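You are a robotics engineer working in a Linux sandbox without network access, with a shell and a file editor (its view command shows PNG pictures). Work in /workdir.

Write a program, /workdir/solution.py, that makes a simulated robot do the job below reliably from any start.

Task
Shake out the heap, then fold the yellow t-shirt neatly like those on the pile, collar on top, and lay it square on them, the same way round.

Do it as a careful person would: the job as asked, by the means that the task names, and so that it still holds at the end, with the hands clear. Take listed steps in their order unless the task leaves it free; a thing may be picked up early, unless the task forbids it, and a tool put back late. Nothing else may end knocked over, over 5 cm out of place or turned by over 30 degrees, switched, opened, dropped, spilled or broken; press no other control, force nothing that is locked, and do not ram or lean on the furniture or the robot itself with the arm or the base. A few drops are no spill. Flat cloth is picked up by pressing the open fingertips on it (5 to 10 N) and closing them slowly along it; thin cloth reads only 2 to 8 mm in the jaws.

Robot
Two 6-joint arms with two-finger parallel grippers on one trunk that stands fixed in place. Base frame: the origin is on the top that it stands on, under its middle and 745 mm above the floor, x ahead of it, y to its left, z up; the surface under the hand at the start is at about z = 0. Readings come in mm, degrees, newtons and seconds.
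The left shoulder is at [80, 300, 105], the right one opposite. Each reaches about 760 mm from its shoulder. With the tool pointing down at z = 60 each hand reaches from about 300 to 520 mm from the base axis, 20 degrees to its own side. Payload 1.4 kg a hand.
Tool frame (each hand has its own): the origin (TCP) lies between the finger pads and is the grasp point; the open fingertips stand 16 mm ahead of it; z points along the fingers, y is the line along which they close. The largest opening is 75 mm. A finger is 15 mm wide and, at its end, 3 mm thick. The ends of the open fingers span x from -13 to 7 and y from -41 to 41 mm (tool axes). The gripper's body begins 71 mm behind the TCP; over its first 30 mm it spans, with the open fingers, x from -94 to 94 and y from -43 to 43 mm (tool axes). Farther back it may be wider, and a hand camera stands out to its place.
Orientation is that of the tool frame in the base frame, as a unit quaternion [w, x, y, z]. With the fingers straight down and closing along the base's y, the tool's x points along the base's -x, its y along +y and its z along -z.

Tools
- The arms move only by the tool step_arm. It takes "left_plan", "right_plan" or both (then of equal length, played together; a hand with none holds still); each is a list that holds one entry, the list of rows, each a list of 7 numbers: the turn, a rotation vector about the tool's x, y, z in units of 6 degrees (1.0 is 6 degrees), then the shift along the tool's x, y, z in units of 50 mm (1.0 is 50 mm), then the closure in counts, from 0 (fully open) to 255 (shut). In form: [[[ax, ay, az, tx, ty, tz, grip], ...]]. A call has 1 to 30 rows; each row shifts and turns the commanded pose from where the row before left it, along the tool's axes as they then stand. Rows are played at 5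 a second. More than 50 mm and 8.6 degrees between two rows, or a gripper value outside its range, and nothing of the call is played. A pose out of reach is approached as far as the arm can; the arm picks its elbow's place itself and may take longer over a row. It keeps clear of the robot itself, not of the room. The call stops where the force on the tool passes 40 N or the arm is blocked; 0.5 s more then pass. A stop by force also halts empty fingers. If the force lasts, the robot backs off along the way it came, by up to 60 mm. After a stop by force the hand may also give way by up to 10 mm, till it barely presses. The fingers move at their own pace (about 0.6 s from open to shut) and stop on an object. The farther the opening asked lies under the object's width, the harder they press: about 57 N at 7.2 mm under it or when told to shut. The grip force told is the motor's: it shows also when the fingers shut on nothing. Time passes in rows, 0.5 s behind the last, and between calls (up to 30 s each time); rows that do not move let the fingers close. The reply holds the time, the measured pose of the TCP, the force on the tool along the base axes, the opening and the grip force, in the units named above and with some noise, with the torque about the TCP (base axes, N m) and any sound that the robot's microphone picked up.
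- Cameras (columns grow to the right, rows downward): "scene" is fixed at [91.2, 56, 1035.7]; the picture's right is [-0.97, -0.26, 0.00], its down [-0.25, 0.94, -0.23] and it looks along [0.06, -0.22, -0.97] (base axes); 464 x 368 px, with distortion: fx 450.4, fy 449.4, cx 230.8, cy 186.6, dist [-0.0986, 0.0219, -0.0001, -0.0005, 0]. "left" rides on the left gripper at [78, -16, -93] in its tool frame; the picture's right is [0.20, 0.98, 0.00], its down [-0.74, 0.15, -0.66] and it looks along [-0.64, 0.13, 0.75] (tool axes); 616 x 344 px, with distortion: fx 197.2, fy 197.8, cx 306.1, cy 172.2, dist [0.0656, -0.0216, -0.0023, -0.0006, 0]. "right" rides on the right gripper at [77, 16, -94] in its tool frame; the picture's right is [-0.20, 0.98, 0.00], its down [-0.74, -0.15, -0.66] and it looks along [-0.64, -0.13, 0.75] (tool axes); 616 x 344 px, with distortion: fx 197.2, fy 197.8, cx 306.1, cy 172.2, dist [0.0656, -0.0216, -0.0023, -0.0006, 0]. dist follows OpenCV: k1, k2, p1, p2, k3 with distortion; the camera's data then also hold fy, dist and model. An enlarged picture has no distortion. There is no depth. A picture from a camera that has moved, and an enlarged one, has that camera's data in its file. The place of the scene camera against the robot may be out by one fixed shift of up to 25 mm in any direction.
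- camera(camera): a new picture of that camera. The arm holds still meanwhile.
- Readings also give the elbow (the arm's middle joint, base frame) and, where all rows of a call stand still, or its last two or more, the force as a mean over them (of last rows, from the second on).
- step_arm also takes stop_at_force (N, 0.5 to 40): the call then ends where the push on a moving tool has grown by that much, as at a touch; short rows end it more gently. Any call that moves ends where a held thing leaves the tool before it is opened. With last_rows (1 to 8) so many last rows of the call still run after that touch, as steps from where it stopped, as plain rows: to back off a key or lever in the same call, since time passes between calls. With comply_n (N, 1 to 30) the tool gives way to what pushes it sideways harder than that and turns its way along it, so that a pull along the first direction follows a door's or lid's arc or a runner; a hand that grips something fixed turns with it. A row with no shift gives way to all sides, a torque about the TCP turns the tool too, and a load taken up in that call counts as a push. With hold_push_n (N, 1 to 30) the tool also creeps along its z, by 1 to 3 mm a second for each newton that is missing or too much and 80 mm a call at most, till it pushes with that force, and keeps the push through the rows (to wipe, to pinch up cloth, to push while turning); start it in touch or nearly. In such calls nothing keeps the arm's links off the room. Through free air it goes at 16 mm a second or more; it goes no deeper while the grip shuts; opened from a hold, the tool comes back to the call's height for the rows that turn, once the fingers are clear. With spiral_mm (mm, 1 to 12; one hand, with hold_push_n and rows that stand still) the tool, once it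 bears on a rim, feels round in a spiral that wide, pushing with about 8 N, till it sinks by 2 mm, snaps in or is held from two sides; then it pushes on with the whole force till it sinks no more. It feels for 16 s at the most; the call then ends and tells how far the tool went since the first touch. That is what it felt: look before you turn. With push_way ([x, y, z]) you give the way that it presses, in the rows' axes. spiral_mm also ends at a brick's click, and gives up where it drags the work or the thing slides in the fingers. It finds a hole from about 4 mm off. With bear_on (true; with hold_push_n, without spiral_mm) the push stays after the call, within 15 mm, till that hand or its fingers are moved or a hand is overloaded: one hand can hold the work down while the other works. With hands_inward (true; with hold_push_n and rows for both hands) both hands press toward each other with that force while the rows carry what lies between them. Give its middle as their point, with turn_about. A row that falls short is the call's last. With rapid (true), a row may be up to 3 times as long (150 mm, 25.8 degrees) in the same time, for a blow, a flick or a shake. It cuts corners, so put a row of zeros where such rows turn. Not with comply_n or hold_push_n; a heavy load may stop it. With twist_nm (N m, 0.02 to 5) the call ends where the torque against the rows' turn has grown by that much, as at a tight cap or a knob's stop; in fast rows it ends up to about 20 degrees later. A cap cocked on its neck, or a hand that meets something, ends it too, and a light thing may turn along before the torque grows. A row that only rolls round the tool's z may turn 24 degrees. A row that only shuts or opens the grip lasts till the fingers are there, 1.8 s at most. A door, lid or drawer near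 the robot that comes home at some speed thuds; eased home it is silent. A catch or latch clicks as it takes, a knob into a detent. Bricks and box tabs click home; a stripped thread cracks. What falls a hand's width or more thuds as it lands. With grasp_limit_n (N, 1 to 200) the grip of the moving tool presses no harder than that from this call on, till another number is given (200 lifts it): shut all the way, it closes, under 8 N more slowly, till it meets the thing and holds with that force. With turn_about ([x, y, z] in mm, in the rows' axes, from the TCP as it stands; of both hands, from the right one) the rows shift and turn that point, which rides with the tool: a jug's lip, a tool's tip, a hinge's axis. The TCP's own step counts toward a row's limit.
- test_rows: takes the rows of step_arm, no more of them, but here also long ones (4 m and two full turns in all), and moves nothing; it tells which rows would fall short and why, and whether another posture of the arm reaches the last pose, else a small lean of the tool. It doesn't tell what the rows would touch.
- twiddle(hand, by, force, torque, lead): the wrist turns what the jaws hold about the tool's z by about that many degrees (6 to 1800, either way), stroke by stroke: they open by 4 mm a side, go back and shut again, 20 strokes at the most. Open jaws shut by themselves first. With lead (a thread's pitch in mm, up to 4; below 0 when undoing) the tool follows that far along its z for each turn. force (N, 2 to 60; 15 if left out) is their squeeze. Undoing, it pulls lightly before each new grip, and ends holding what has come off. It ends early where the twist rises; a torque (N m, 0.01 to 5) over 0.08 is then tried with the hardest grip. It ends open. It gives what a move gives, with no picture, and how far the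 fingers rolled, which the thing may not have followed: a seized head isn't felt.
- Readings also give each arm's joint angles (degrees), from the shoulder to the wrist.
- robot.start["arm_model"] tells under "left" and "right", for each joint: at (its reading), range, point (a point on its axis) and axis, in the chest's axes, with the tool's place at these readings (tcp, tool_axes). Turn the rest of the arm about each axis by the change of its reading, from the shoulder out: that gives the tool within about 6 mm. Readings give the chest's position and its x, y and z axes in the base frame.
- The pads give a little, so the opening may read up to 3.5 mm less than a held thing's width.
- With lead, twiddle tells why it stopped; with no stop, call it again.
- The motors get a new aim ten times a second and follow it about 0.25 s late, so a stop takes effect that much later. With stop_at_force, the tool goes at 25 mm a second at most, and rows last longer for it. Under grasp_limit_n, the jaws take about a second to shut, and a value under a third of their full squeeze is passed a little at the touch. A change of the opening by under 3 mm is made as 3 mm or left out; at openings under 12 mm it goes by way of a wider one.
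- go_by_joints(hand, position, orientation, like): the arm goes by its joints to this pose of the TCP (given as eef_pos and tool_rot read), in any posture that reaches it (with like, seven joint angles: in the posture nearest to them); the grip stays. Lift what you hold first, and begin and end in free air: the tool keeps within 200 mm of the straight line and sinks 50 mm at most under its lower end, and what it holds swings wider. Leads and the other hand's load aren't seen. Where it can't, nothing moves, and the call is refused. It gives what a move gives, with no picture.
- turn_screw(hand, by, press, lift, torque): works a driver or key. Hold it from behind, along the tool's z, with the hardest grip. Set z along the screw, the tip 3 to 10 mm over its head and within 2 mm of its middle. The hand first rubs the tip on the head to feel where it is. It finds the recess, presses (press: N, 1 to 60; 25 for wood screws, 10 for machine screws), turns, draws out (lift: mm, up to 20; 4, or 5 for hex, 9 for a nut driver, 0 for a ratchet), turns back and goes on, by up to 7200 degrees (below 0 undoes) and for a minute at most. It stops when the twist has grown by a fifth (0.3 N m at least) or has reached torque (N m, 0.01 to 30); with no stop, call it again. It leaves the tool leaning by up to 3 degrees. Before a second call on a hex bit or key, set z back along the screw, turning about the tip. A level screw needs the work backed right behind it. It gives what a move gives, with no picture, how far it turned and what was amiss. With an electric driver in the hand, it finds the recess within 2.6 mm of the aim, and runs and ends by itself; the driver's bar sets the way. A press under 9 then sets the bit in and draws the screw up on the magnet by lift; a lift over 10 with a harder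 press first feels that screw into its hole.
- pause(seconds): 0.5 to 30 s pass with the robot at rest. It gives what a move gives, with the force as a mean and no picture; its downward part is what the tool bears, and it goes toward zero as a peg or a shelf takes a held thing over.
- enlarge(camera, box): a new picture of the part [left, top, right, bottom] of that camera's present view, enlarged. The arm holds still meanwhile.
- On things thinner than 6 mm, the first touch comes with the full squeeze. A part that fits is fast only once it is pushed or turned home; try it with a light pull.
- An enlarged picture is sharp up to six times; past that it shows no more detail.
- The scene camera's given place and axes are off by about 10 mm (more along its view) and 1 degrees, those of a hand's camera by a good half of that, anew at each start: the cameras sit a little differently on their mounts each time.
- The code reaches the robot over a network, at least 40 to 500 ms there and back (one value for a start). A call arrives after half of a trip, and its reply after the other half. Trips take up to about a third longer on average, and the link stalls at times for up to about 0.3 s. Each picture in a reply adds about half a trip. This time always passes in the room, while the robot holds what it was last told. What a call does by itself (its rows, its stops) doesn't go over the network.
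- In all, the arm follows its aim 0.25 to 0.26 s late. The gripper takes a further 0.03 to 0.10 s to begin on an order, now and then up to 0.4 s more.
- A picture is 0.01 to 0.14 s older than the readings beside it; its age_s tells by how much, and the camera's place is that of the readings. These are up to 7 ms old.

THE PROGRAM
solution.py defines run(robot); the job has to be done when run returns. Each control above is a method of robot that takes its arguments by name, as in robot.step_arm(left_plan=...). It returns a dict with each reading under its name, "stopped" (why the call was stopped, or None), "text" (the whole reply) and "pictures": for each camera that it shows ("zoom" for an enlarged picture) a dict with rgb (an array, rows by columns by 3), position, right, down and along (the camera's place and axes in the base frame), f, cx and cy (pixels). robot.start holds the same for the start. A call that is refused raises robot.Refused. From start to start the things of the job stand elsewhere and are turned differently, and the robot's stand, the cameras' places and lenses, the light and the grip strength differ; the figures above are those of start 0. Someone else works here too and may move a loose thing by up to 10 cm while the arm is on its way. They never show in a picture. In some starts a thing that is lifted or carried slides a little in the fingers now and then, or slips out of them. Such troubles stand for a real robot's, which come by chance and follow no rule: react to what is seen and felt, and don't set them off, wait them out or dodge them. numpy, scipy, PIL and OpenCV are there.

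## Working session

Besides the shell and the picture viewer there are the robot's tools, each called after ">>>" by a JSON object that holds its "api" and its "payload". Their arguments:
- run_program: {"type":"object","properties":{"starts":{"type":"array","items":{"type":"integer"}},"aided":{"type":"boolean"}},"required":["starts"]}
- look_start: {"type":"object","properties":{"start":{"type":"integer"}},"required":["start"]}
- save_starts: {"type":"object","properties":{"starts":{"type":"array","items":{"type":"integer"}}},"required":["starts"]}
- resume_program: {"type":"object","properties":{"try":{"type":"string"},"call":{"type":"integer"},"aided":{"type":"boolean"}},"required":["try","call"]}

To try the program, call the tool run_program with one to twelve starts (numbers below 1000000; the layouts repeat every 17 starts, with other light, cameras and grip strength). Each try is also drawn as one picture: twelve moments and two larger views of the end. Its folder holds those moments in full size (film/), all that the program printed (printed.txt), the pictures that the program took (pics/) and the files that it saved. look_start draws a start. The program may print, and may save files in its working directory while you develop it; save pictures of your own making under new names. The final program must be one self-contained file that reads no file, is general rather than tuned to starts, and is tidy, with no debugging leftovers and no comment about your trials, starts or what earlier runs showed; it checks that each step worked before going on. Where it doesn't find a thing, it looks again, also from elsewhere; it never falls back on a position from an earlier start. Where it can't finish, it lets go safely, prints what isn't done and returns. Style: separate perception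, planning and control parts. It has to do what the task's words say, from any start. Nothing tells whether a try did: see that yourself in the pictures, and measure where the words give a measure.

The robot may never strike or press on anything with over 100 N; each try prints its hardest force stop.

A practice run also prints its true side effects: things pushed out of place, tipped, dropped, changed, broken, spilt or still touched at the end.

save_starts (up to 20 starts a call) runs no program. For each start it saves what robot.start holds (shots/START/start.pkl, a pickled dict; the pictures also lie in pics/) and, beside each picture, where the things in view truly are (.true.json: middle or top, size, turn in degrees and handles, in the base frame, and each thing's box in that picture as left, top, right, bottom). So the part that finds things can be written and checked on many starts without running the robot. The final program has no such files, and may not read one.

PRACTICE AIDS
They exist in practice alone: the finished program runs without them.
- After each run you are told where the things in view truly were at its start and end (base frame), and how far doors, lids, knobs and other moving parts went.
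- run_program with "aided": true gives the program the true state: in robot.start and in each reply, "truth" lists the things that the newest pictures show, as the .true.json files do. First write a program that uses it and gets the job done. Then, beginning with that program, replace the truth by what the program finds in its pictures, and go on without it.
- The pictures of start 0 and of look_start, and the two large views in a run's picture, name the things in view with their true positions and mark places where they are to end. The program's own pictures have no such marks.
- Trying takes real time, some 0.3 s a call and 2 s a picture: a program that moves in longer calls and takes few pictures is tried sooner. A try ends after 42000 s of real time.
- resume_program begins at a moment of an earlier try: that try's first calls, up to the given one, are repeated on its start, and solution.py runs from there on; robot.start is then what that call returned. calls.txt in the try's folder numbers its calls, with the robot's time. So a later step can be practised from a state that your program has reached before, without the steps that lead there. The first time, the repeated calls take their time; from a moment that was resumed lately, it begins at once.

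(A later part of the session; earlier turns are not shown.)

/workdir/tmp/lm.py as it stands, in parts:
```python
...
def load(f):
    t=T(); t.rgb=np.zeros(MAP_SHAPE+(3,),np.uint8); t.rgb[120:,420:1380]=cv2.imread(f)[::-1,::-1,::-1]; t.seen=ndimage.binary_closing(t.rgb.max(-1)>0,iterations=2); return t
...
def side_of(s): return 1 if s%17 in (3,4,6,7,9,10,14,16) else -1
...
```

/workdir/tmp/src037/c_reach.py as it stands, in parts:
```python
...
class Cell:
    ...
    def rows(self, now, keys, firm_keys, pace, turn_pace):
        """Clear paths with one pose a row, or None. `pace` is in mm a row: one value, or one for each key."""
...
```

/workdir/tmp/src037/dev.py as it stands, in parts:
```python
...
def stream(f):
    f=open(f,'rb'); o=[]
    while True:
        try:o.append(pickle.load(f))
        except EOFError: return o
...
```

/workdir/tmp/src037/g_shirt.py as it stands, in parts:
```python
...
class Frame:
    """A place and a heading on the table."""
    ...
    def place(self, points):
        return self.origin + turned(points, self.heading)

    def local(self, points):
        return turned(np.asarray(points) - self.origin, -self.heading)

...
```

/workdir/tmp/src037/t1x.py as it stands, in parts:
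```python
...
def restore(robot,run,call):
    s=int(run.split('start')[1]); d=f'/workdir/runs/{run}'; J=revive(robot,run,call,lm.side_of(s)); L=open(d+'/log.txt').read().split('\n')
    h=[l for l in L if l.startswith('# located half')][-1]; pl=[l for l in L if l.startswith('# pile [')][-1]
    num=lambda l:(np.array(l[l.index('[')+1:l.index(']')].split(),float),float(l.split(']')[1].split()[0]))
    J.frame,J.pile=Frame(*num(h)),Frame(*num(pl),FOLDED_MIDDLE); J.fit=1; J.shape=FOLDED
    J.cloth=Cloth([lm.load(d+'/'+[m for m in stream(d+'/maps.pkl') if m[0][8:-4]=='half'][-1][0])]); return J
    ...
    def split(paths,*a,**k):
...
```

```bash
cd /workdir/tmp; cat p7.py; cat q1.py; cat q2.py; cat ed.py; cat dry.sh; cat sum.sh; ls ../runs | tail -30; ls ../runs/037_start159 | head -80; df -h /workdir | tail -1
```

```text
# p7.py RUNS : tops of resumed tries in the pile's frame
from lm import *
sc=1.3; ims=[]
def frame_of(line,shape):
    a,b=shape-shape.mean(0),line-line.mean(0); ang=np.degrees(np.arctan2((a[:,0]*b[:,1]-a[:,1]*b[:,0]).sum(),(a*b).sum())); return Frame(line.mean(0),ang,shape.mean(0))
for run in sys.argv[1].split(','):
  for d in sorted(glob.glob(f'/workdir/runs/{run}_start*'),key=lambda r:(side_of(int(r.split('start')[-1])),int(r.split('start')[-1]))):
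    s=int(d.split('start')[-1])
    try: Tp=[m for m in stream(d+'/maps.pkl') if m[0][8:-4]=='top']
    except FileNotFoundError: continue
    for f,_,lines,truth in Tp:
        F=frame_of(lines[1],PILED); t=load(d+'/'+f); U,W=np.meshgrid(np.arange(475,170,-1/sc),np.arange(135,-135,-1/sc),indexing='ij')
        P=(F.place(np.stack([U,W],-1))-MAP_ORIGIN).astype(np.float32); im=cv2.remap(t.rgb[...,::-1].copy(),P[...,1],P[...,0],cv2.INTER_CUBIC)
        px=lambda q:(int((135-q[1])*sc),int((475-q[0])*sc)); cv2.rectangle(im,px((438,94.5)),px((209,-94.5)),(0,0,255),1)
        o=F.local(lines[0]); lo,hi=o.min(0),o.max(0)
        cv2.putText(im,f'{run} {s} {"LR"[side_of(s)<0]} {hi[0]-lo[0]:.0f}x{hi[1]-lo[1]:.0f}',(3,13),0,.5,(0,0,0),1); ims.append(im)
        print(run,s,'LR'[side_of(s)<0],'fold %3.0f collar %3.0f right %3.0f left %3.0f'%(209-lo[0],hi[0]-438,-lo[1]-94.5,hi[1]-94.5),'size',(hi-lo).round())
n=min(len(ims),6 if len(ims)>10 else 5)
while len(ims)%n: ims.append(ims[0]*0)
cv2.imwrite('a.png',np.vstack([np.hstack(ims[i:i+n]) for i in range(0,len(ims),n)]))
# q1.py RUN starts(s or s:k for the k-th top) : strip, packet (mirrored), held, top; collar up
from lm import *
sc=float(sys.argv[3]) if len(sys.argv)>3 else 1.1; rows=[]
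def cut(d,f,F,mirror,label,pts=(),u0=170):
    t=load(d+'/'+f); U,W=np.meshgrid(np.arange(470,u0,-1/sc),np.arange(135,-135,-1/sc)*(-1 if mirror else 1),indexing='ij')
    P=(F.place(np.stack([U,W],-1))-MAP_ORIGIN).astype(np.float32); im=cv2.remap(t.rgb[...,::-1].copy(),P[...,1],P[...,0],cv2.INTER_CUBIC)
    px=lambda q:(int((135-q[1]*(-1 if mirror else 1))*sc),int((470-q[0])*sc))
    for v in (94.5,-94.5): cv2.line(im,px((470,v)),px((u0,v)),(0,0,255),1)
    for q,n in zip(pts,'hiABN'): cv2.putText(im,n,tuple(np.add(px(F.local(np.array(q[:2]))),(-4,4)).tolist()),0,.5,(160,0,0),1)
    cv2.putText(im,label,(3,13),0,.5,(0,0,0),1); return im
def frame_of(line,shape):
    a,b=shape-shape.mean(0),line-line.mean(0); ang=np.degrees(np.arctan2((a[:,0]*b[:,1]-a[:,1]*b[:,0]).sum(),(a*b).sum())); return Frame(line.mean(0),ang,shape.mean(0))
for s in sys.argv[2].split(','):
    s,k=(s+':0').split(':')[:2]; run=sys.argv[1]
    if '/' in s: run,s=s.split('/')
    d=f'/workdir/runs/{run}_start{s}'; M=stream(d+'/maps.pkl'); M=M[:[i for i,m in enumerate(M) if m[0][8:-4]=='top'][int(k)]+1]; last=lambda *n:[m for m in M if m[0][8:-4] in n][-1]
    Y=lambda m:(lambda y:y['own_corners']+[y['neck']])([t for t in m[3] if 'yellow' in t['name']][0]) if m[3] else ()
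    h,tp,st=last('half'),last('top'),last('side','tuck'); c=Cloth([load(d+'/'+h[0])])
    Fh=max((match(c,FOLDED,Frame(c.centre,a,FOLDED_MIDDLE),20,20) for a in (0,-90)),key=lambda r:r[1]*(abs(wrap(r[0].heading+(90 if side_of(int(s))>0 else 0)))<30))[0]; Fp=frame_of(tp[2][1],PILED)
    rows.append(np.vstack([cut(d,st[0],Fh,True,s+' strip (mirrored)',Y(st),-25),cut(d,h[0],Fh,True,'packet (mirrored)',Y(h)),cut(d,last('p5')[0],Fp,False,'held'),cut(d,tp[0],Fp,False,'top',Y(tp))]))
cv2.imwrite('a.png',np.hstack(rows))
# q2.py RUN starts : H2 strip / held / packet in base frame with truth
from lm import *
sc=1.15; cols=[]
for s in sys.argv[2].split(','):
    s,k=(s+':0').split(':')[:2]; run=sys.argv[1]
    if '/' in s: run,s=s.split('/')
    d=f'/workdir/runs/{run}_start{s}'; M=stream(d+'/maps.pkl'); i=[i for i,m in enumerate(M) if m[0][8:-4]=='p4'][int(k)]; col=[]
    c=Cloth([load(d+'/'+M[i+1][0])]).centre
    for m in M[i-1:i+2]:
        x0,x1,y0,y1=int(c[0])-135,int(c[0])+135,int(c[1])-150,int(c[1])+(350 if m is M[i-1] else 150)
        t=load(d+'/'+m[0]); im=t.rgb[x0+140:x1+140,y0+900:y1+900][::-1,::-1,::-1]; im=cv2.resize(np.ascontiguousarray(im),None,fx=sc,fy=sc,interpolation=cv2.INTER_CUBIC)
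        y=[t for t in m[3] if 'yellow' in t['name']][0]
        for p,n in zip(y['own_corners']+[y['neck']],'hiABN'): cv2.putText(im,n,(int((y1-p[1])*sc)-4,int((x1-p[0])*sc)+4),0,.5,(200,0,0),1)
        cv2.putText(im,s+' '+m[0][4:-4],(3,13),0,.5,(0,0,255),1); col.append(im)
    cols.append(np.hstack(col))
cv2.imwrite('a.png',np.vstack(cols))
def sub(f,a,b):
    f='/workdir/src/'+f+'.py'; s=open(f).read(); assert s.count(a)==1,(f,a,s.count(a)); open(f,'w').write(s.replace(a,b))
def part(f,a,b,new):
    f='/workdir/src/'+f+'.py'; s=open(f).read(); i=s.index(a); j=s.index(b,i) if b else len(s); open(f,'w').write(s[:i]+new+s[j:])
cd /workdir; a=("$@"); n=$(( (${#a[@]}+1)/2 )); (python tmp/fake.py ${a[@]:0:n} > tmp/o1.txt 2>&1 & python tmp/fake.py ${a[@]:n} > tmp/o2.txt 2>&1; wait); cat tmp/o1.txt tmp/o2.txt | cut -c1-330
for s in "$@"; do grep -v "lies folded\|^ *$" tmp/f_start$s/out.txt | sed "s/^/$s /" | cut -c1-200; done
# sum.sh RUN [regex]
for d in $(ls -d /workdir/runs/$1_* | sort -t t -k3 -n); do echo "== ${d##*/}"; grep -E "${2:-STOP|SLIP|Setback|NoWay|Error|Refused|reach}" $d/log.txt | grep -v "stop_at_force\|raise \|left the tool" | cut -c1-${3:-260}; done
029_start137
029_start138
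029_start139
029_start140
029_start141
029_start142
029_start143
029_start145
029_start146
029_start149
029_start150
030_start143
031_start143
032_start143
033_start145
034_start145
035_start145
036_start145
037_start153
037_start154
037_start156
037_start157
037_start158
037_start159
037_start160
037_start162
037_start163
037_start165
037_start167
037_start169
calls.txt
film
film.png
keep.pkl
log.txt
map_033_pile.png
map_037_heap.png
map_055_cuff.png
map_098_cuff.png
map_119_hem.png
map_157_hem.png
map_172_p2.png
map_182_sidehang.png
map_198_p2a.png
map_208_rehang.png
map_223_p2b.png
map_233_rehang.png
map_247_p3.png
map_255_side.png
map_278_p4.png
map_286_half.png
map_288_pile.png
map_300_pile.png
map_322_p5.png
map_332_top.png
map_349_back.png
map_359_back.png
map_370_back.png
maps.pkl
pics
printed.txt
probe_2_held_left.jpg
probe_2_held_right.jpg
probe_2_opened_left.jpg
probe_2_opened_right.jpg
probe_2_pinched_left.jpg
probe_2_pinched_right.jpg
probe_2a_held_left.jpg
probe_2a_held_right.jpg
probe_2a_opened_left.jpg
probe_2a_opened_right.jpg
probe_2a_pinched_left.jpg
probe_2a_pinched_right.jpg
probe_2b_held_left.jpg
probe_2b_held_right.jpg
probe_2b_opened_left.jpg
probe_2b_opened_right.jpg
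probe_2b_pinched_left.jpg
probe_2b_pinched_right.jpg
probe_3_held_left.jpg
probe_3_held_right.jpg
probe_3_opened_left.jpg
probe_3_opened_right.jpg
probe_3_pinched_left.jpg
probe_3_pinched_right.jpg
probe_4_held_left.jpg
probe_4_held_right.jpg
probe_4_opened_left.jpg
probe_4_opened_right.jpg
probe_4_pinched_left.jpg
probe_4_pinched_right.jpg
probe_5_held_left.jpg
probe_5_held_right.jpg
probe_5_opened_left.jpg
probe_5_opened_right.jpg
probe_5_pinched_left.jpg
probe_5_pinched_right.jpg
probe_5_pushed_left.jpg
probe_6_above.jpg
probe_6_home.jpg
recs.pkl
solution.py
/dev/vda        252G  7.1G   75G   9% /
```

```bash
cd /workdir/tmp; python p7.py 029 037 | tail -40
```

```text
029 136 R fold  11 collar   6 right -11 left   2 size [246. 180.]
029 137 R fold  15 collar  -7 right   1 left   2 size [237. 193.]
029 138 R fold  12 collar  10 right  -2 left  -2 size [251. 185.]
029 141 R fold   6 collar  31 right   1 left  -4 size [266. 186.]
029 149 R fold  18 collar   5 right  -9 left  -0 size [253. 180.]
029 139 L fold   7 collar  -0 right  17 left  13 size [236. 219.]
029 140 L fold  -1 collar  18 right  33 left  15 size [246. 237.]
029 143 L fold   1 collar   8 right   4 left   7 size [238. 200.]
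029 145 L fold   5 collar  -3 right  15 left   9 size [230. 213.]
029 146 L fold   3 collar   4 right  13 left   8 size [236. 210.]
029 150 L fold   2 collar  11 right  23 left   6 size [242. 218.]
```

```bash
cd /workdir/tmp; python p7.py 029,037
```

```text
029 136 R fold  11 collar   6 right -11 left   2 size [246. 180.]
029 137 R fold  15 collar  -7 right   1 left   2 size [237. 193.]
029 138 R fold  12 collar  10 right  -2 left  -2 size [251. 185.]
029 141 R fold   6 collar  31 right   1 left  -4 size [266. 186.]
029 149 R fold  18 collar   5 right  -9 left  -0 size [253. 180.]
029 139 L fold   7 collar  -0 right  17 left  13 size [236. 219.]
029 140 L fold  -1 collar  18 right  33 left  15 size [246. 237.]
029 143 L fold   1 collar   8 right   4 left   7 size [238. 200.]
029 145 L fold   5 collar  -3 right  15 left   9 size [230. 213.]
029 146 L fold   3 collar   4 right  13 left   8 size [236. 210.]
029 150 L fold   2 collar  11 right  23 left   6 size [242. 218.]
037 153 R fold  12 collar -19 right   2 left   2 size [222. 192.]
037 154 R fold   6 collar  -2 right  -3 left   3 size [233. 189.]
037 158 R fold   7 collar   3 right  22 left   9 size [239. 220.]
037 158 R fold   4 collar  -9 right   9 left  -1 size [224. 197.]
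037 165 R fold   2 collar  20 right  15 left  10 size [251. 214.]
037 156 L fold  -5 collar   2 right  23 left   3 size [226. 216.]
037 156 L fold   3 collar  -1 right  17 left -19 size [231. 187.]
037 157 L fold   1 collar  -3 right  19 left   4 size [227. 212.]
037 159 L fold   2 collar  -2 right   2 left   9 size [229. 200.]
037 160 L fold  -3 collar  -6 right  10 left  22 size [220. 221.]
037 162 L fold  -8 collar   7 right  15 left  21 size [228. 225.]
037 167 L fold  12 collar  -7 right  20 left -14 size [234. 195.]
037 169 L fold   2 collar  17 right  47 left  -7 size [248. 228.]
```

View /workdir/tmp/a.png

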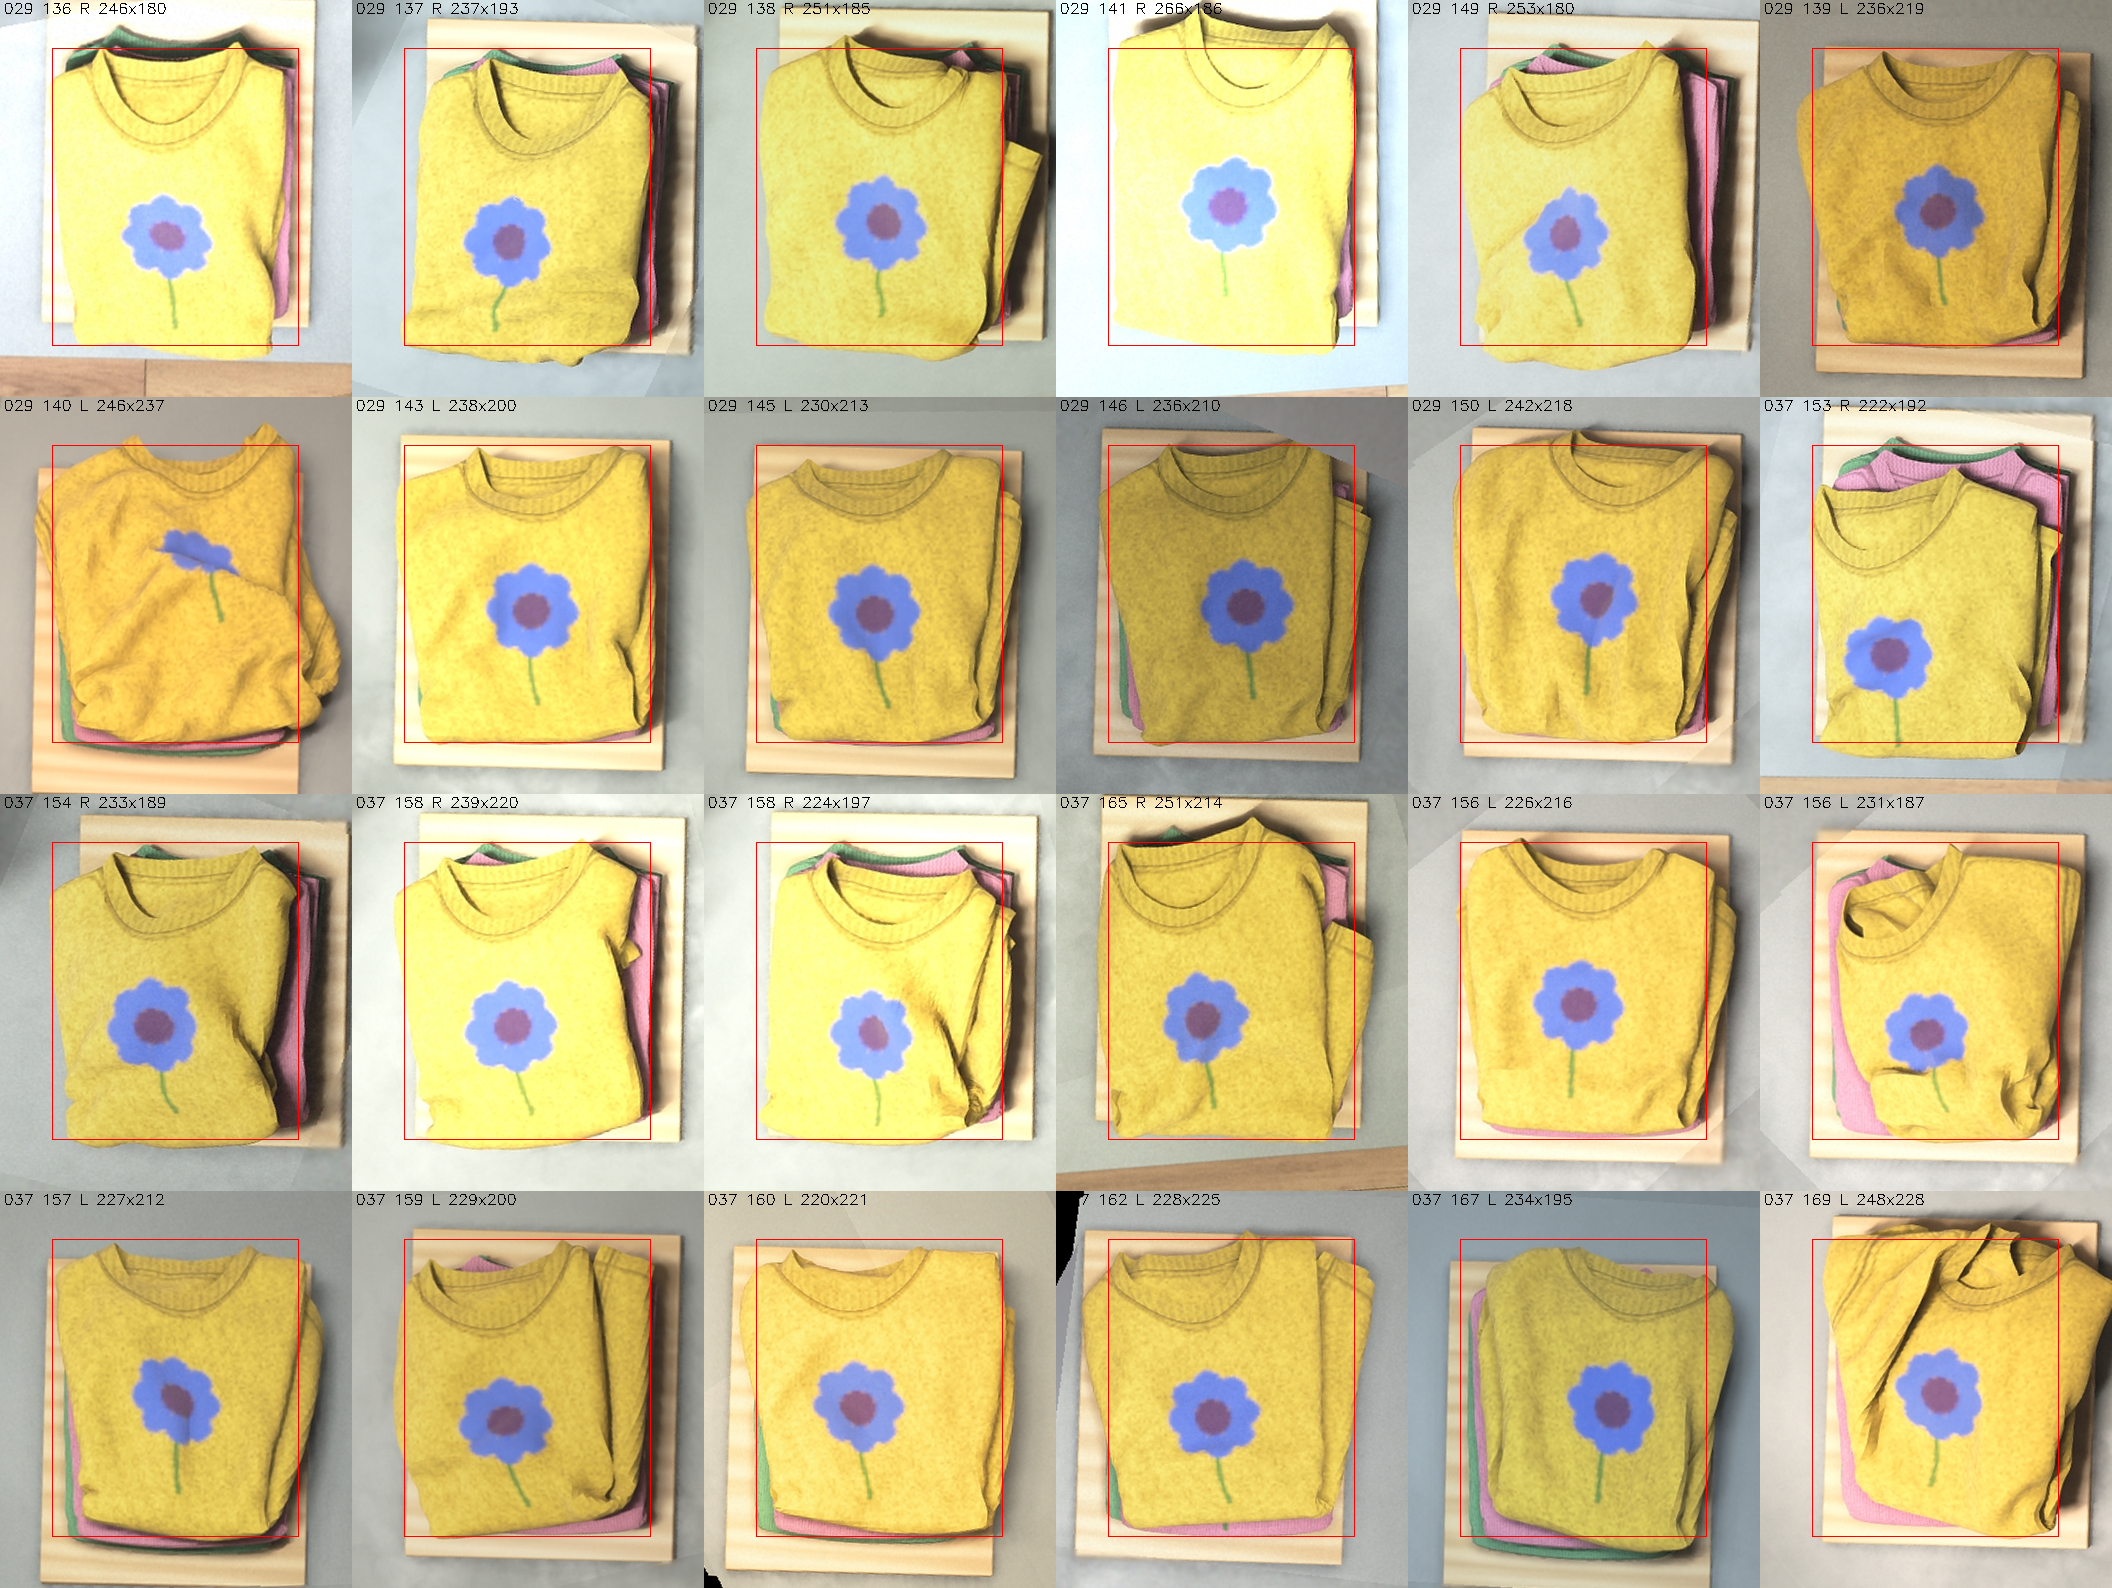

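```bash
cd /workdir/tmp; python q1.py 037 153,154,158,158:1,165,029/136,029/138,029/141 0.95
```

```text
(no output)
```

View /workdir/tmp/a.png

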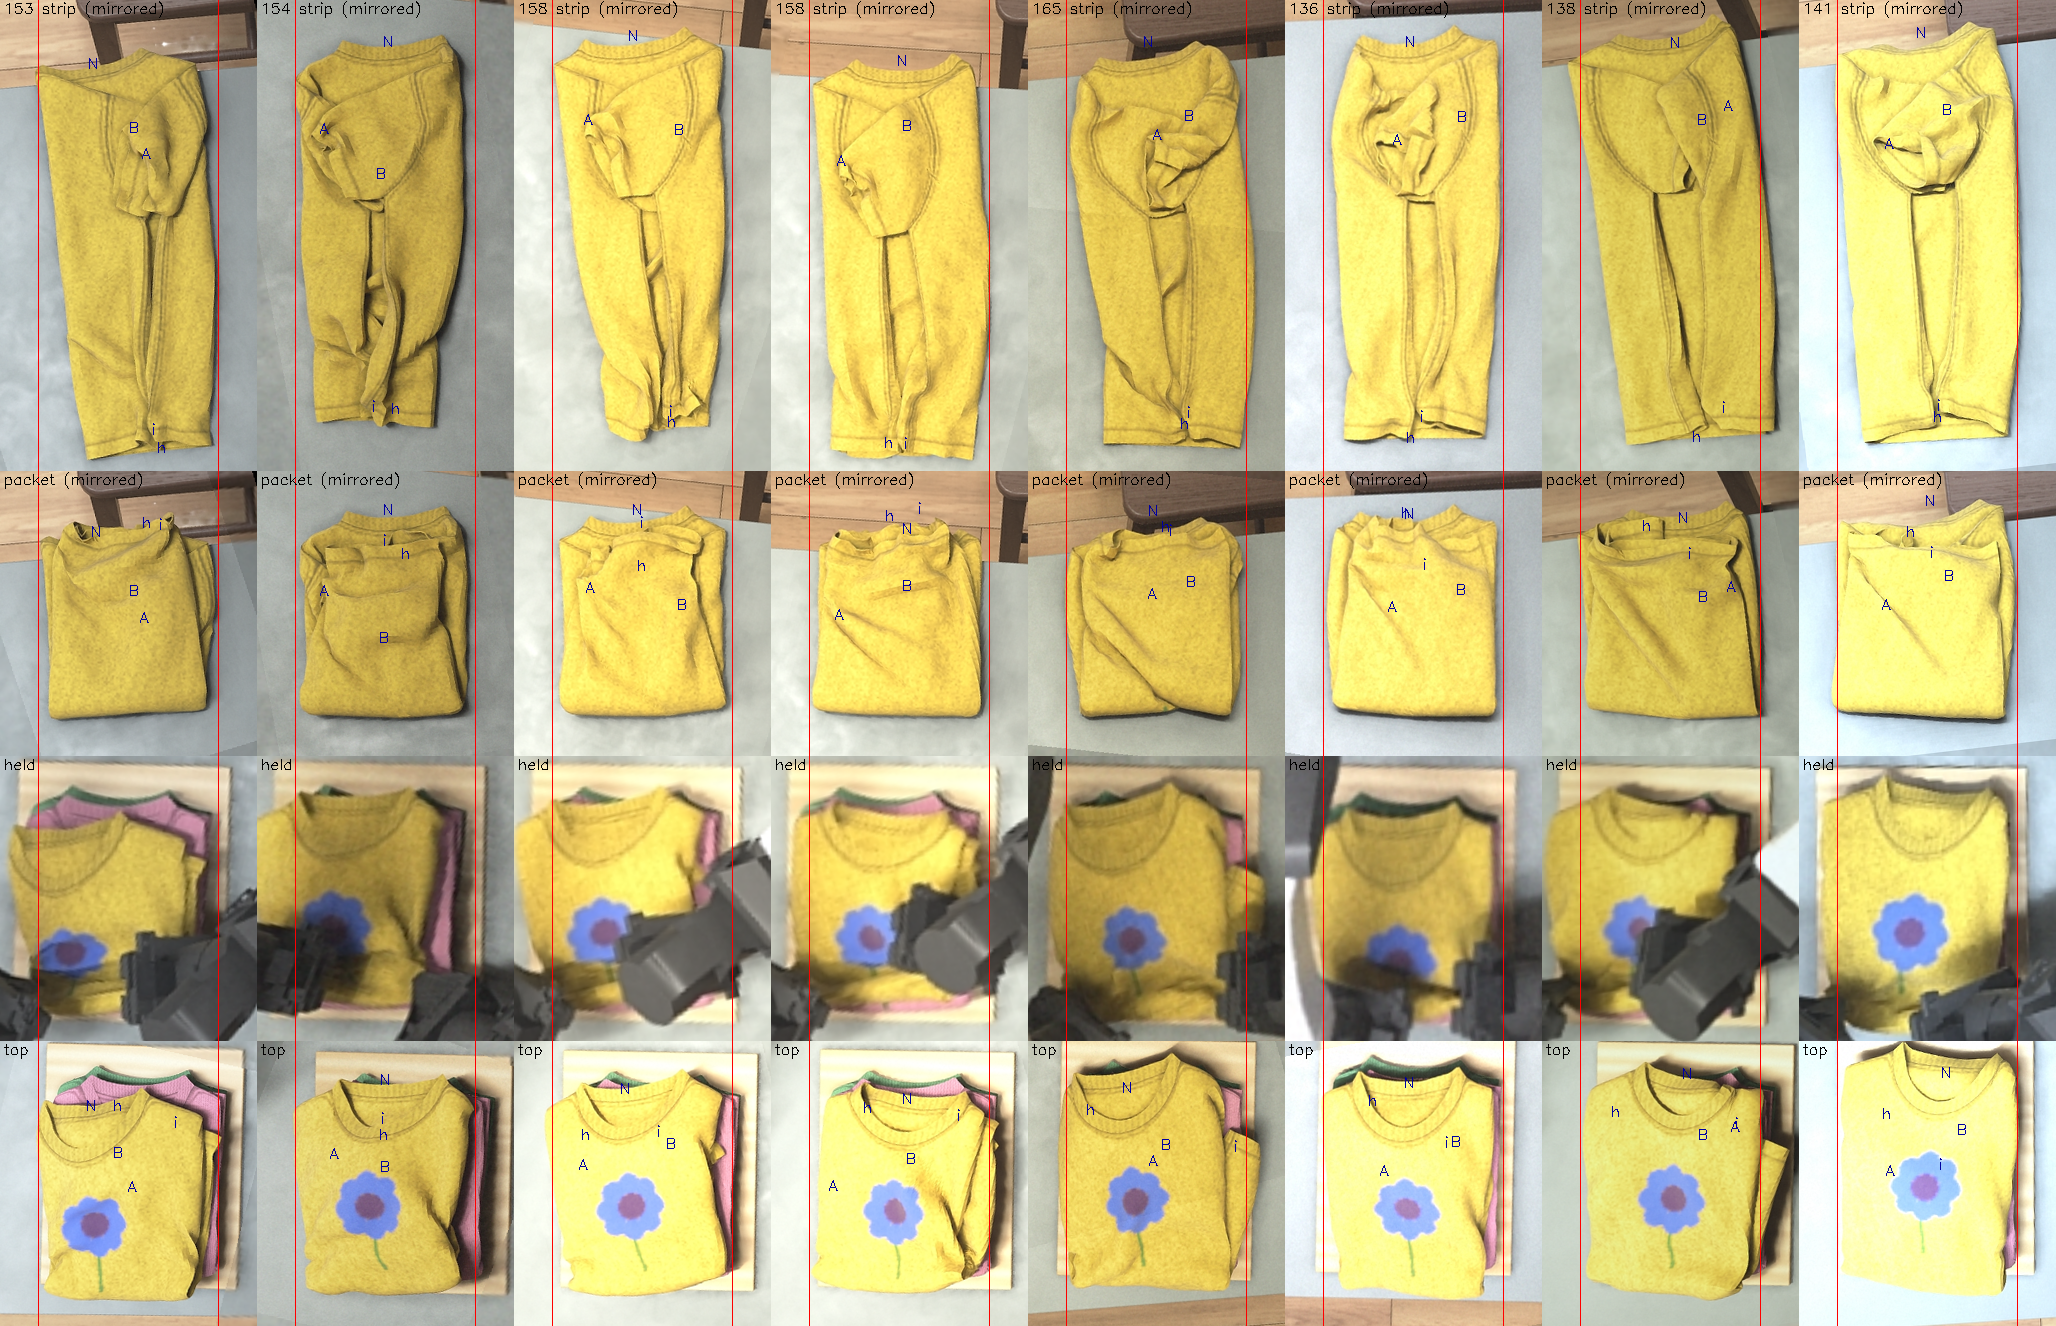

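```bash
cd /workdir/tmp; cat lm.py; cat > r1.py <<'E'
# r1.py RUNS : per stage, frame and neck relative to the flat frame, and edges at u=35,210,380
from lm import *
import re
for run in sys.argv[1].split(','):
  for d in sorted(glob.glob(f'/workdir/runs/{run}_start*'),key=lambda r:(side_of(int(r.split('start')[-1])),int(r.split('start')[-1]))):
    s=int(d.split('start')[-1])
    if len(sys.argv)>2 and 'LR'[side_of(s)<0]!=sys.argv[2]: continue
    M=[m for m in stream(d+'/maps.pkl') if m[0][8:-4] in ('hem','cuff','flank','sidehang','rehang','side','tuck','half') and len(m[2])==2]
    L=[l for l in open(d+'/log.txt') if l.startswith('# located')]
    if len(M)!=len(L): print(run,s,'mismatch',len(M),len(L)); continue
    Fs=[Frame(np.array(l[l.index('[')+1:l.index(']')].split(),float),float(l.split(']')[1].split()[0])) for l in L]
    base=None
    for k,(m,F) in enumerate(zip(M,Fs)):
        n=m[0][8:-4]; nxt=M[k+1][0][8:-4] if k+1<len(M) else ''
        if n in('hem','sidehang','rehang') and nxt=='side': base=F; print('==',run,s,'LR'[side_of(s)<0])
        elif n in ('hem','cuff','flank','sidehang','rehang'): base=None
        if base is None: continue
        y=[t for t in m[3] if 'yellow' in t['name']][0]; o=base.local(m[2][0])
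        ed=[(o[abs(o[:,0]-u)<8,1].max(initial=-999),o[abs(o[:,0]-u)<8,1].min(initial=999)) for u in (35,120,220,300,380)]
        print('%-8s frame v@0 %4.0f v@430 %4.0f u %4.0f | neck %s | edges'%(n,base.local(F.origin)[1],base.local(F.place([430,0]))[1],base.local(F.origin)[0],base.local(y['neck'][:2]).round()),' '.join('%4.0f/%4.0f'%e for e in ed))
E
python r1.py 029,037 R
```

```text
import sys,glob,time; sys.path.insert(0,'/workdir/src')
from g_shirt import *
from dev import stream
class T(TableMap):
    z=4.0
    def __init__(s): pass
def load(f):
    t=T(); t.rgb=np.zeros(MAP_SHAPE+(3,),np.uint8); t.rgb[120:,420:1380]=cv2.imread(f)[::-1,::-1,::-1]; t.seen=ndimage.binary_closing(t.rgb.max(-1)>0,iterations=2); return t
def each(pat,names=None):
    for d in sorted(glob.glob('/workdir/runs/'+pat),key=lambda r:(r.split('_')[0],int(r.split('start')[-1].split('_')[0]))):
        try: M=stream(d+'/maps.pkl')
        except FileNotFoundError: continue
        for f,marks,lines,truth in M:
            if names and f[8:-4] not in names: continue
            y=[t for t in truth or [] if 'yellow' in t['name']]
            yield d.split('/')[-1]+' '+f[4:-4],load(d+'/'+f),y[0] if y else None
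class Sheet:
    def __init__(s,sc=.5,box=(60,640,-380,380)): s.ims=[]; s.sc=sc; s.box=box
    def add(s,rgb,text='',pts=(),pts2=(),box=None):
        x0,x1,y0,y1=[int(v) for v in (box if box is not None else s.box)]; P=400
        im=np.pad(rgb,((P,P),(P,P),(0,0)))[x0+140+P:x1+140+P,y0+900+P:y1+900+P][::-1,::-1,::-1]
        im=cv2.resize(np.ascontiguousarray(im),None,fx=s.sc,fy=s.sc,interpolation=cv2.INTER_AREA if s.sc<1 else cv2.INTER_CUBIC)
        for q,c,r in ((pts,(0,0,255),1),(pts2,(255,0,0),3)):
            for p in q: cv2.circle(im,(int((y1-p[1]-.5)*s.sc),int((x1-p[0]-.5)*s.sc)),r,c,-1)
        for k,t in enumerate(text.split('\n')): cv2.putText(im,t,(3,14+14*k),0,.45,(0,0,200),1)
        s.ims.append(im)
    def save(s,cols=4,name='a'):
        h=max(i.shape[0] for i in s.ims); w=max(i.shape[1] for i in s.ims); ims=[np.pad(i,((0,h-i.shape[0]),(0,w-i.shape[1]),(0,0))) for i in s.ims]
        while len(ims)%cols: ims.append(ims[0]*0)
        cv2.imwrite(f'/workdir/tmp/{name}.png',np.vstack([np.hstack(ims[i:i+cols]) for i in range(0,len(ims),cols)]))
import json,pickle
def picture(f):
    p={k:(np.array(v) if isinstance(v,list) else v) for k,v in json.load(open(f[:-4]+'.json')).items()}; p['rgb']=cv2.imread(f)[...,::-1]; return p
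def side_of(s): return 1 if s%17 in (3,4,6,7,9,10,14,16) else -1
def synth(points,F,flower=False):
    t=T(); t.rgb=np.full(MAP_SHAPE+(3,),150,np.uint8); t.seen=np.ones(MAP_SHAPE,bool)
    cv2.fillPoly(t.rgb,[(F.place(points)-MAP_ORIGIN)[:,::-1].round().astype(np.int32)],(240,200,50))
    if flower: cv2.circle(t.rgb,tuple(int(v) for v in (F.place(FLOWER)-MAP_ORIGIN)[::-1]),35,(90,110,230),-1)
    return Cloth([t])
np.set_printoptions(precision=1,suppress=True,linewidth=200)
def explain(C,now,paths,every=2):
    from c_reach import joint_angles,tool_axes,linkage,BALL_RADII,JOINT_LIMITS
    n=len(next(iter(paths.values())))
    for k in range(0,n,every):
        o=''; B={}; bad=False
        for h in SIDE:
            p=paths[h][k] if h in paths else now[h]; a,room=joint_angles(h,p[:3],tool_axes(p)); B[h]=linkage(h,a)[2]; d=np.degrees(a); m=np.minimum(d-JOINT_LIMITS[0],JOINT_LIMITS[1]-d)
            cl=C.clearance(h,B[h]); bad|=min(m.min(),room,cl)<0
            o+=f" {p.round().astype(int).tolist()} j{m.argmin()+1}:{m.min():.0f} rm{room:.0f} cl{cl:.0f} |"
        G=np.linalg.norm(B['left'][:,None]-B['right'],axis=-1)-BALL_RADII[:,None]-BALL_RADII
        if bad or G.min()<23 or k==0 or k>=n-every: print(k,o,round(G.min()),[int(v) for v in np.unravel_index(G.argmin(),G.shape)])
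== 029 136 R
hem      frame v@0    0 v@430    0 u    0 | neck [425.   8.] | edges  163/-161  164/-160  165/-160  224/-233  170/-190
side     frame v@0    2 v@430   -3 u   -7 | neck [407. -12.] | edges  158/ -81  160/ -76  161/ -76  225/ -88  163/-100
side     frame v@0   -4 v@430    8 u  -15 | neck [404.  -4.] | edges   69/ -81   80/ -77   90/ -78   91/ -86   92/ -94
tuck     frame v@0   -8 v@430   13 u  -15 | neck [404.   3.] | edges   69/ -82   80/ -81   91/ -81   94/ -83   96/ -65
half     frame v@0  -13 v@430    9 u  -21 | neck [403.   2.] | edges -999/ 999 -999/ 999   86/ -86   89/ -88   95/ -79
== 029 137 R
hem      frame v@0    0 v@430   -0 u    0 | neck [428.  15.] | edges  153/-163  156/-158  160/-158  211/-223  152/-165
side     frame v@0   23 v@430    3 u   -5 | neck [417.   2.] | edges  150/ -55  155/ -61  159/ -70  207/ -72  144/ -87
side     frame v@0   28 v@430   15 u  -13 | neck [412.  10.] | edges   93/ -50  109/ -59  111/ -67  106/ -67  101/ -80
half     frame v@0   17 v@430   20 u  -15 | neck [411.  13.] | edges -999/ 999 -999/ 999  109/ -76  108/ -67  102/ -75
== 029 138 R
hem      frame v@0    0 v@430    0 u    0 | neck [410.  17.] | edges  160/-160  159/-160  162/-157  169/-229  176/-190
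side     frame v@0    1 v@430  -13 u   -6 | neck [409.   8.] | edges  159/ -80  156/ -84  159/ -88  165/ -94  170/-104
side     frame v@0  -15 v@430    1 u  -14 | neck [402.  15.] | edges   71/ -92   83/ -93   88/ -92   89/ -94   84/ -99
half     frame v@0  -28 v@430   11 u  -21 | neck [396.  22.] | edges -999/ 999 -999/ 999   84/-103   91/ -93   91/ -89
== 029 141 R
hem      frame v@0    0 v@430   -0 u    0 | neck [421.   9.] | edges  162/-159  162/-162  161/-162  232/-226  178/-186
side     frame v@0    2 v@430   -3 u   -2 | neck [421.  -5.] | edges  160/ -81  160/ -80  159/ -83  231/ -88  176/-104
side     frame v@0   -9 v@430   10 u   -8 | neck [419.   2.] | edges   73/ -88   89/ -86   95/ -83   96/ -86   89/ -99
tuck     frame v@0  -11 v@430    4 u   -9 | neck [420.   6.] | edges   72/ -88   88/ -89   94/ -88   97/ -89   92/ -86
half     frame v@0  -23 v@430   10 u  -13 | neck [423.  15.] | edges -999/ 999 -999/ 999   83/-102   96/ -90   95/ -85
== 029 149 R
hem      frame v@0    0 v@430    0 u    0 | neck [428.  -7.] | edges  169/-161  169/-161  166/-161  197/-225  140/-177
side     frame v@0   11 v@430   -5 u   -5 | neck [416. -19.] | edges  167/ -71  166/ -72  163/ -76  195/ -90  134/-103
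side     frame v@0    7 v@430    8 u   -7 | neck [415. -18.] | edges   82/ -76   95/ -73   95/ -75   94/ -89   97/-103
tuck     frame v@0    4 v@430   11 u   -7 | neck [416. -12.] | edges   82/ -76   94/ -75   95/ -81   95/ -89  100/ -72
half     frame v@0  -29 v@430   18 u    2 | neck [419.  -8.] | edges -999/ 999 -999/ 999   92/ -83   88/ -87  104/ -73
== 037 153 R
hem      frame v@0    0 v@430   -0 u    0 | neck [411.   9.] | edges  163/-162  162/-162  162/-161  186/-225  177/-191
side     frame v@0   18 v@430   26 u   -5 | neck [411.  -4.] | edges  160/ -50  160/ -51  159/ -55  183/ -57  166/ -62
side     frame v@0   13 v@430   28 u   -5 | neck [410.  -2.] | edges   82/ -56   95/ -60  104/ -59  107/ -59  109/ -61
half     frame v@0   -9 v@430   40 u    6 | neck [413.   2.] | edges -999/ 999 -999/ 999   99/ -67  115/ -61  121/ -56
== 037 154 R
hem      frame v@0    0 v@430   -0 u    0 | neck [428.  -2.] | edges  156/-163  156/-158  159/-163  242/-210  176/-141
side     frame v@0   10 v@430   -7 u   -4 | neck [414. -12.] | edges  161/ -57  161/ -68  162/ -81  238/ -88  170/ -98
side     frame v@0   -7 v@430   -6 u  -22 | neck [404.  -1.] | edges   55/ -75   66/ -83   82/ -90   80/ -91   76/ -90
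half     frame v@0    2 v@430   -3 u  -21 | neck [407.  -1.] | edges -999/ 999 -999/ 999   85/ -91   85/ -87   81/ -88
== 037 158 R
hem      frame v@0    0 v@430    0 u    0 | neck [423.   4.] | edges  154/-158  156/-158  160/-161  238/-231  191/-172
side     frame v@0    8 v@430   -3 u   -6 | neck [411. -16.] | edges  147/ -58  151/ -63  156/ -75  234/ -85  173/ -97
side     frame v@0  -17 v@430   11 u  -23 | neck [401.   0.] | edges   35/-109   65/ -80   84/ -78   88/ -80   94/ -84
tuck     frame v@0   36 v@430   -5 u  -25 | neck [399.  -8.] | edges   86/ -33   90/ -53   95/ -70   89/ -81   89/ -82
half     frame v@0   33 v@430   -6 u  -36 | neck [390.  -9.] | edges   78/ -32   93/ -61   95/ -73   88/ -83   87/ -68
half     frame v@0   17 v@430    2 u  -33 | neck [395.  -4.] | edges -999/ 999 -999/ 999   93/ -81   90/ -79   91/ -66
== 037 158 R
hem      frame v@0    0 v@430   -0 u    0 | neck [423. -10.] | edges  146/-154  149/-157  156/-162  233/-198  182/-170
side     frame v@0    4 v@430  -14 u   -5 | neck [419. -16.] | edges  148/ -64  150/ -76  157/ -87  233/ -96  179/-108
side     frame v@0    3 v@430  -11 u   -8 | neck [414.  -4.] | edges   72/ -82   84/ -86   87/ -88   79/ -92   76/ -98
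half     frame v@0   -5 v@430   -9 u  -11 | neck [413.  -2.] | edges   64/ -79   83/ -88   85/ -90   79/ -93   76/ -97
half     frame v@0  -10 v@430   -6 u   10 | neck [418.   1.] | edges -999/ 999 -999/ 999   78/ -85   78/ -93   81/ -92
== 037 165 R
hem      frame v@0    0 v@430   -0 u    0 | neck [433.  14.] | edges  153/-159  155/-156  159/-157  207/-227  155/-174
side     frame v@0    3 v@430   -6 u   -2 | neck [428.  -2.] | edges  154/ -67  156/ -66  159/ -79  207/ -89  146/-102
side     frame v@0  -13 v@430   12 u   -6 | neck [425.   6.] | edges   59/ -95   82/ -80   91/ -82   91/ -87   97/ -97
tuck     frame v@0  -15 v@430   12 u   -7 | neck [428.   7.] | edges   60/ -95   80/ -82   91/ -87   90/ -89   97/ -76
half     frame v@0  -41 v@430   18 u    6 | neck [430.  12.] | edges -999/ 999 -999/ 999   75/ -88   88/ -93  100/ -87
```

```bash
cd /workdir/tmp; cat > r2.py <<'E'
# r2.py RUN starts : flat, held, fold 1, held, fold 2 in the flat frame
from lm import *
sc=float(sys.argv[3]) if len(sys.argv)>3 else .8; rows=[]
for s in sys.argv[2].split(','):
    run=sys.argv[1]
    if '/' in s: run,s=s.split('/')
    d=f'/workdir/runs/{run}_start{s}'; M=stream(d+'/maps.pkl'); N=[m[0][8:-4] for m in M]
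    L=[l for l in open(d+'/log.txt') if l.startswith('# located')]; loc=[i for i,m in enumerate(M) if N[i] in ('hem','cuff','flank','sidehang','rehang','side','tuck','half') and len(m[2])==2]
    i=N.index('side'); b=max(k for k in loc if k<i); l=L[loc.index(b)]; F=Frame(np.array(l[l.index('[')+1:l.index(']')].split(),float),float(l.split(']')[1].split()[0])); row=[]
    for m in M[b:b+5]:
        t=load(d+'/'+m[0]); U,W=np.meshgrid(np.arange(460,-35,-1/sc),np.arange(250,-250,-1/sc),indexing='ij')
        P=(F.place(np.stack([U,W],-1))-MAP_ORIGIN).astype(np.float32); im=cv2.remap(t.rgb[...,::-1].copy(),P[...,1],P[...,0],cv2.INTER_CUBIC)
        for v in (85,-85): cv2.line(im,(int((250-v)*sc),0),(int((250-v)*sc),999),(0,0,255),1)
        cv2.putText(im,s+' '+m[0][4:-4],(3,13),0,.5,(0,0,255),1); row.append(im)
    rows.append(np.hstack(row))
cv2.imwrite('a.png',np.vstack(rows))
E
python r2.py 037 153,154,158,165; grep -E "^# (take|pinched|corrected|opened|located)" ../runs/037_start153/log.txt | sed -n 8,34p | cut -c1-330
```

```text
# pinched left Scoop 37 lag 0.6 gap 2.2 [ 0.8 -1.9 -3.2]
# pinched right Scoop 37 lag 10.0 gap 1.9 [ 9.4 -4.2 -3.9]
# opened 34 [2.2, 1.9]
# located hem [159.7   4.7] -0.9 0.87 141738.0
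# located hem [160.1   3.2] -1.1 0.88 141778.0
# take {'left': array([ 183.8, -130.7,   16.8,   34.9,  -21. ,   -4.9]), 'right': array([ 467.5, -207.4,   16.6,   16.9,    9.2,   11.1])} {'right': array([451.1,  22.8,  28.3, -21.1,  41. , -15.9]), 'left': array([180.3,  20.2,  24.3, -28.1,   2.1, -55.5])}
# pinched right Scoop 38 lag 6.3 gap 2.6 [ 6.6 -4.6 -4.5]
# pinched left Scoop 38 lag 5.3 gap 2.9 [-3.5 -8.8  3.2]
# corrected 1.0 {'right': array([0., 0.]), 'left': array([0., 0.])}
# opened 48 [2.6, 2.6]
# located side [155.7  21.7] -0.1 0.65 90167.0
# take {'left': array([460. , 153.3,  16.2,   8.9,   5.2,  -7.3]), 'right': array([186.4, 135.8,  16.6, -36.1, -14.4,   0.6])} {'left': array([443.1,  67.7,  29. , -27.1,  18.9,  10.5]), 'right': array([183.5,  25.5,  24.3,  35.9,  -5.4,  55.3])}
# pinched left Scoop 38 lag 4.6 gap 6.1 [-7.6  3.5 -3.2]
# pinched right Scoop 36 lag 16.4 gap 2.2 [13.5 10.4  1.8]
# corrected 1.0 {'left': array([0., 0.]), 'right': array([0., 0.])}
# opened 48 [3.2, 2.2]
# located side [155.3  16.1] 0.9 0.94 65390.0
# take {'left': array([190.9,  74.9,  16.4, -98.1,   7.9, -29.4]), 'right': array([190. , -47.7,  15.8,  99.9,   5.6,  37.5])} {'left': array([539.2,  88. ,  32.4, -89.1,  18.6, -35.7]), 'right': array([544.2, -43.3,  32.4,  89.9,  18.1,  36. ])}
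# pinched left Scoop 45 lag 1.0 gap 2.9 [-1.5 -2.9  3.6]
# pinched right Scoop 45 lag -12.3 gap 4.5 [10.7  9.9  5.2]
# corrected 1.0 {'left': array([0., 0.]), 'right': array([0., 0.])}
# opened 48 [2.9, 4.5]
# located half [166.   -6.4] 5.5 0.82 33870.0
# take {'left': array([406.7,  93.6,  15.7, -93.5,  12.3, -36.8]), 'right': array([419.7, -54.5,  16.3, 104.5,  11. ,  15.2])} {'left': array([ 468. , -121.1,   82.6,  -89.1,   18.7,  -43.7]), 'right': array([ 471.8, -286.7,   84.7,   63.9,   12.3,   25.2])}
# pinched left Scoop 48 lag -1.5 gap 3.8 [1.5 0.2 2.8]
# pinched right Scoop 48 lag -3.7 gap 7.7 [3.3 2.1 0.3]
# pinched left Scoop 48 lag -1.2 gap 5.8 [ 6.6 -2.5  5.6]
```

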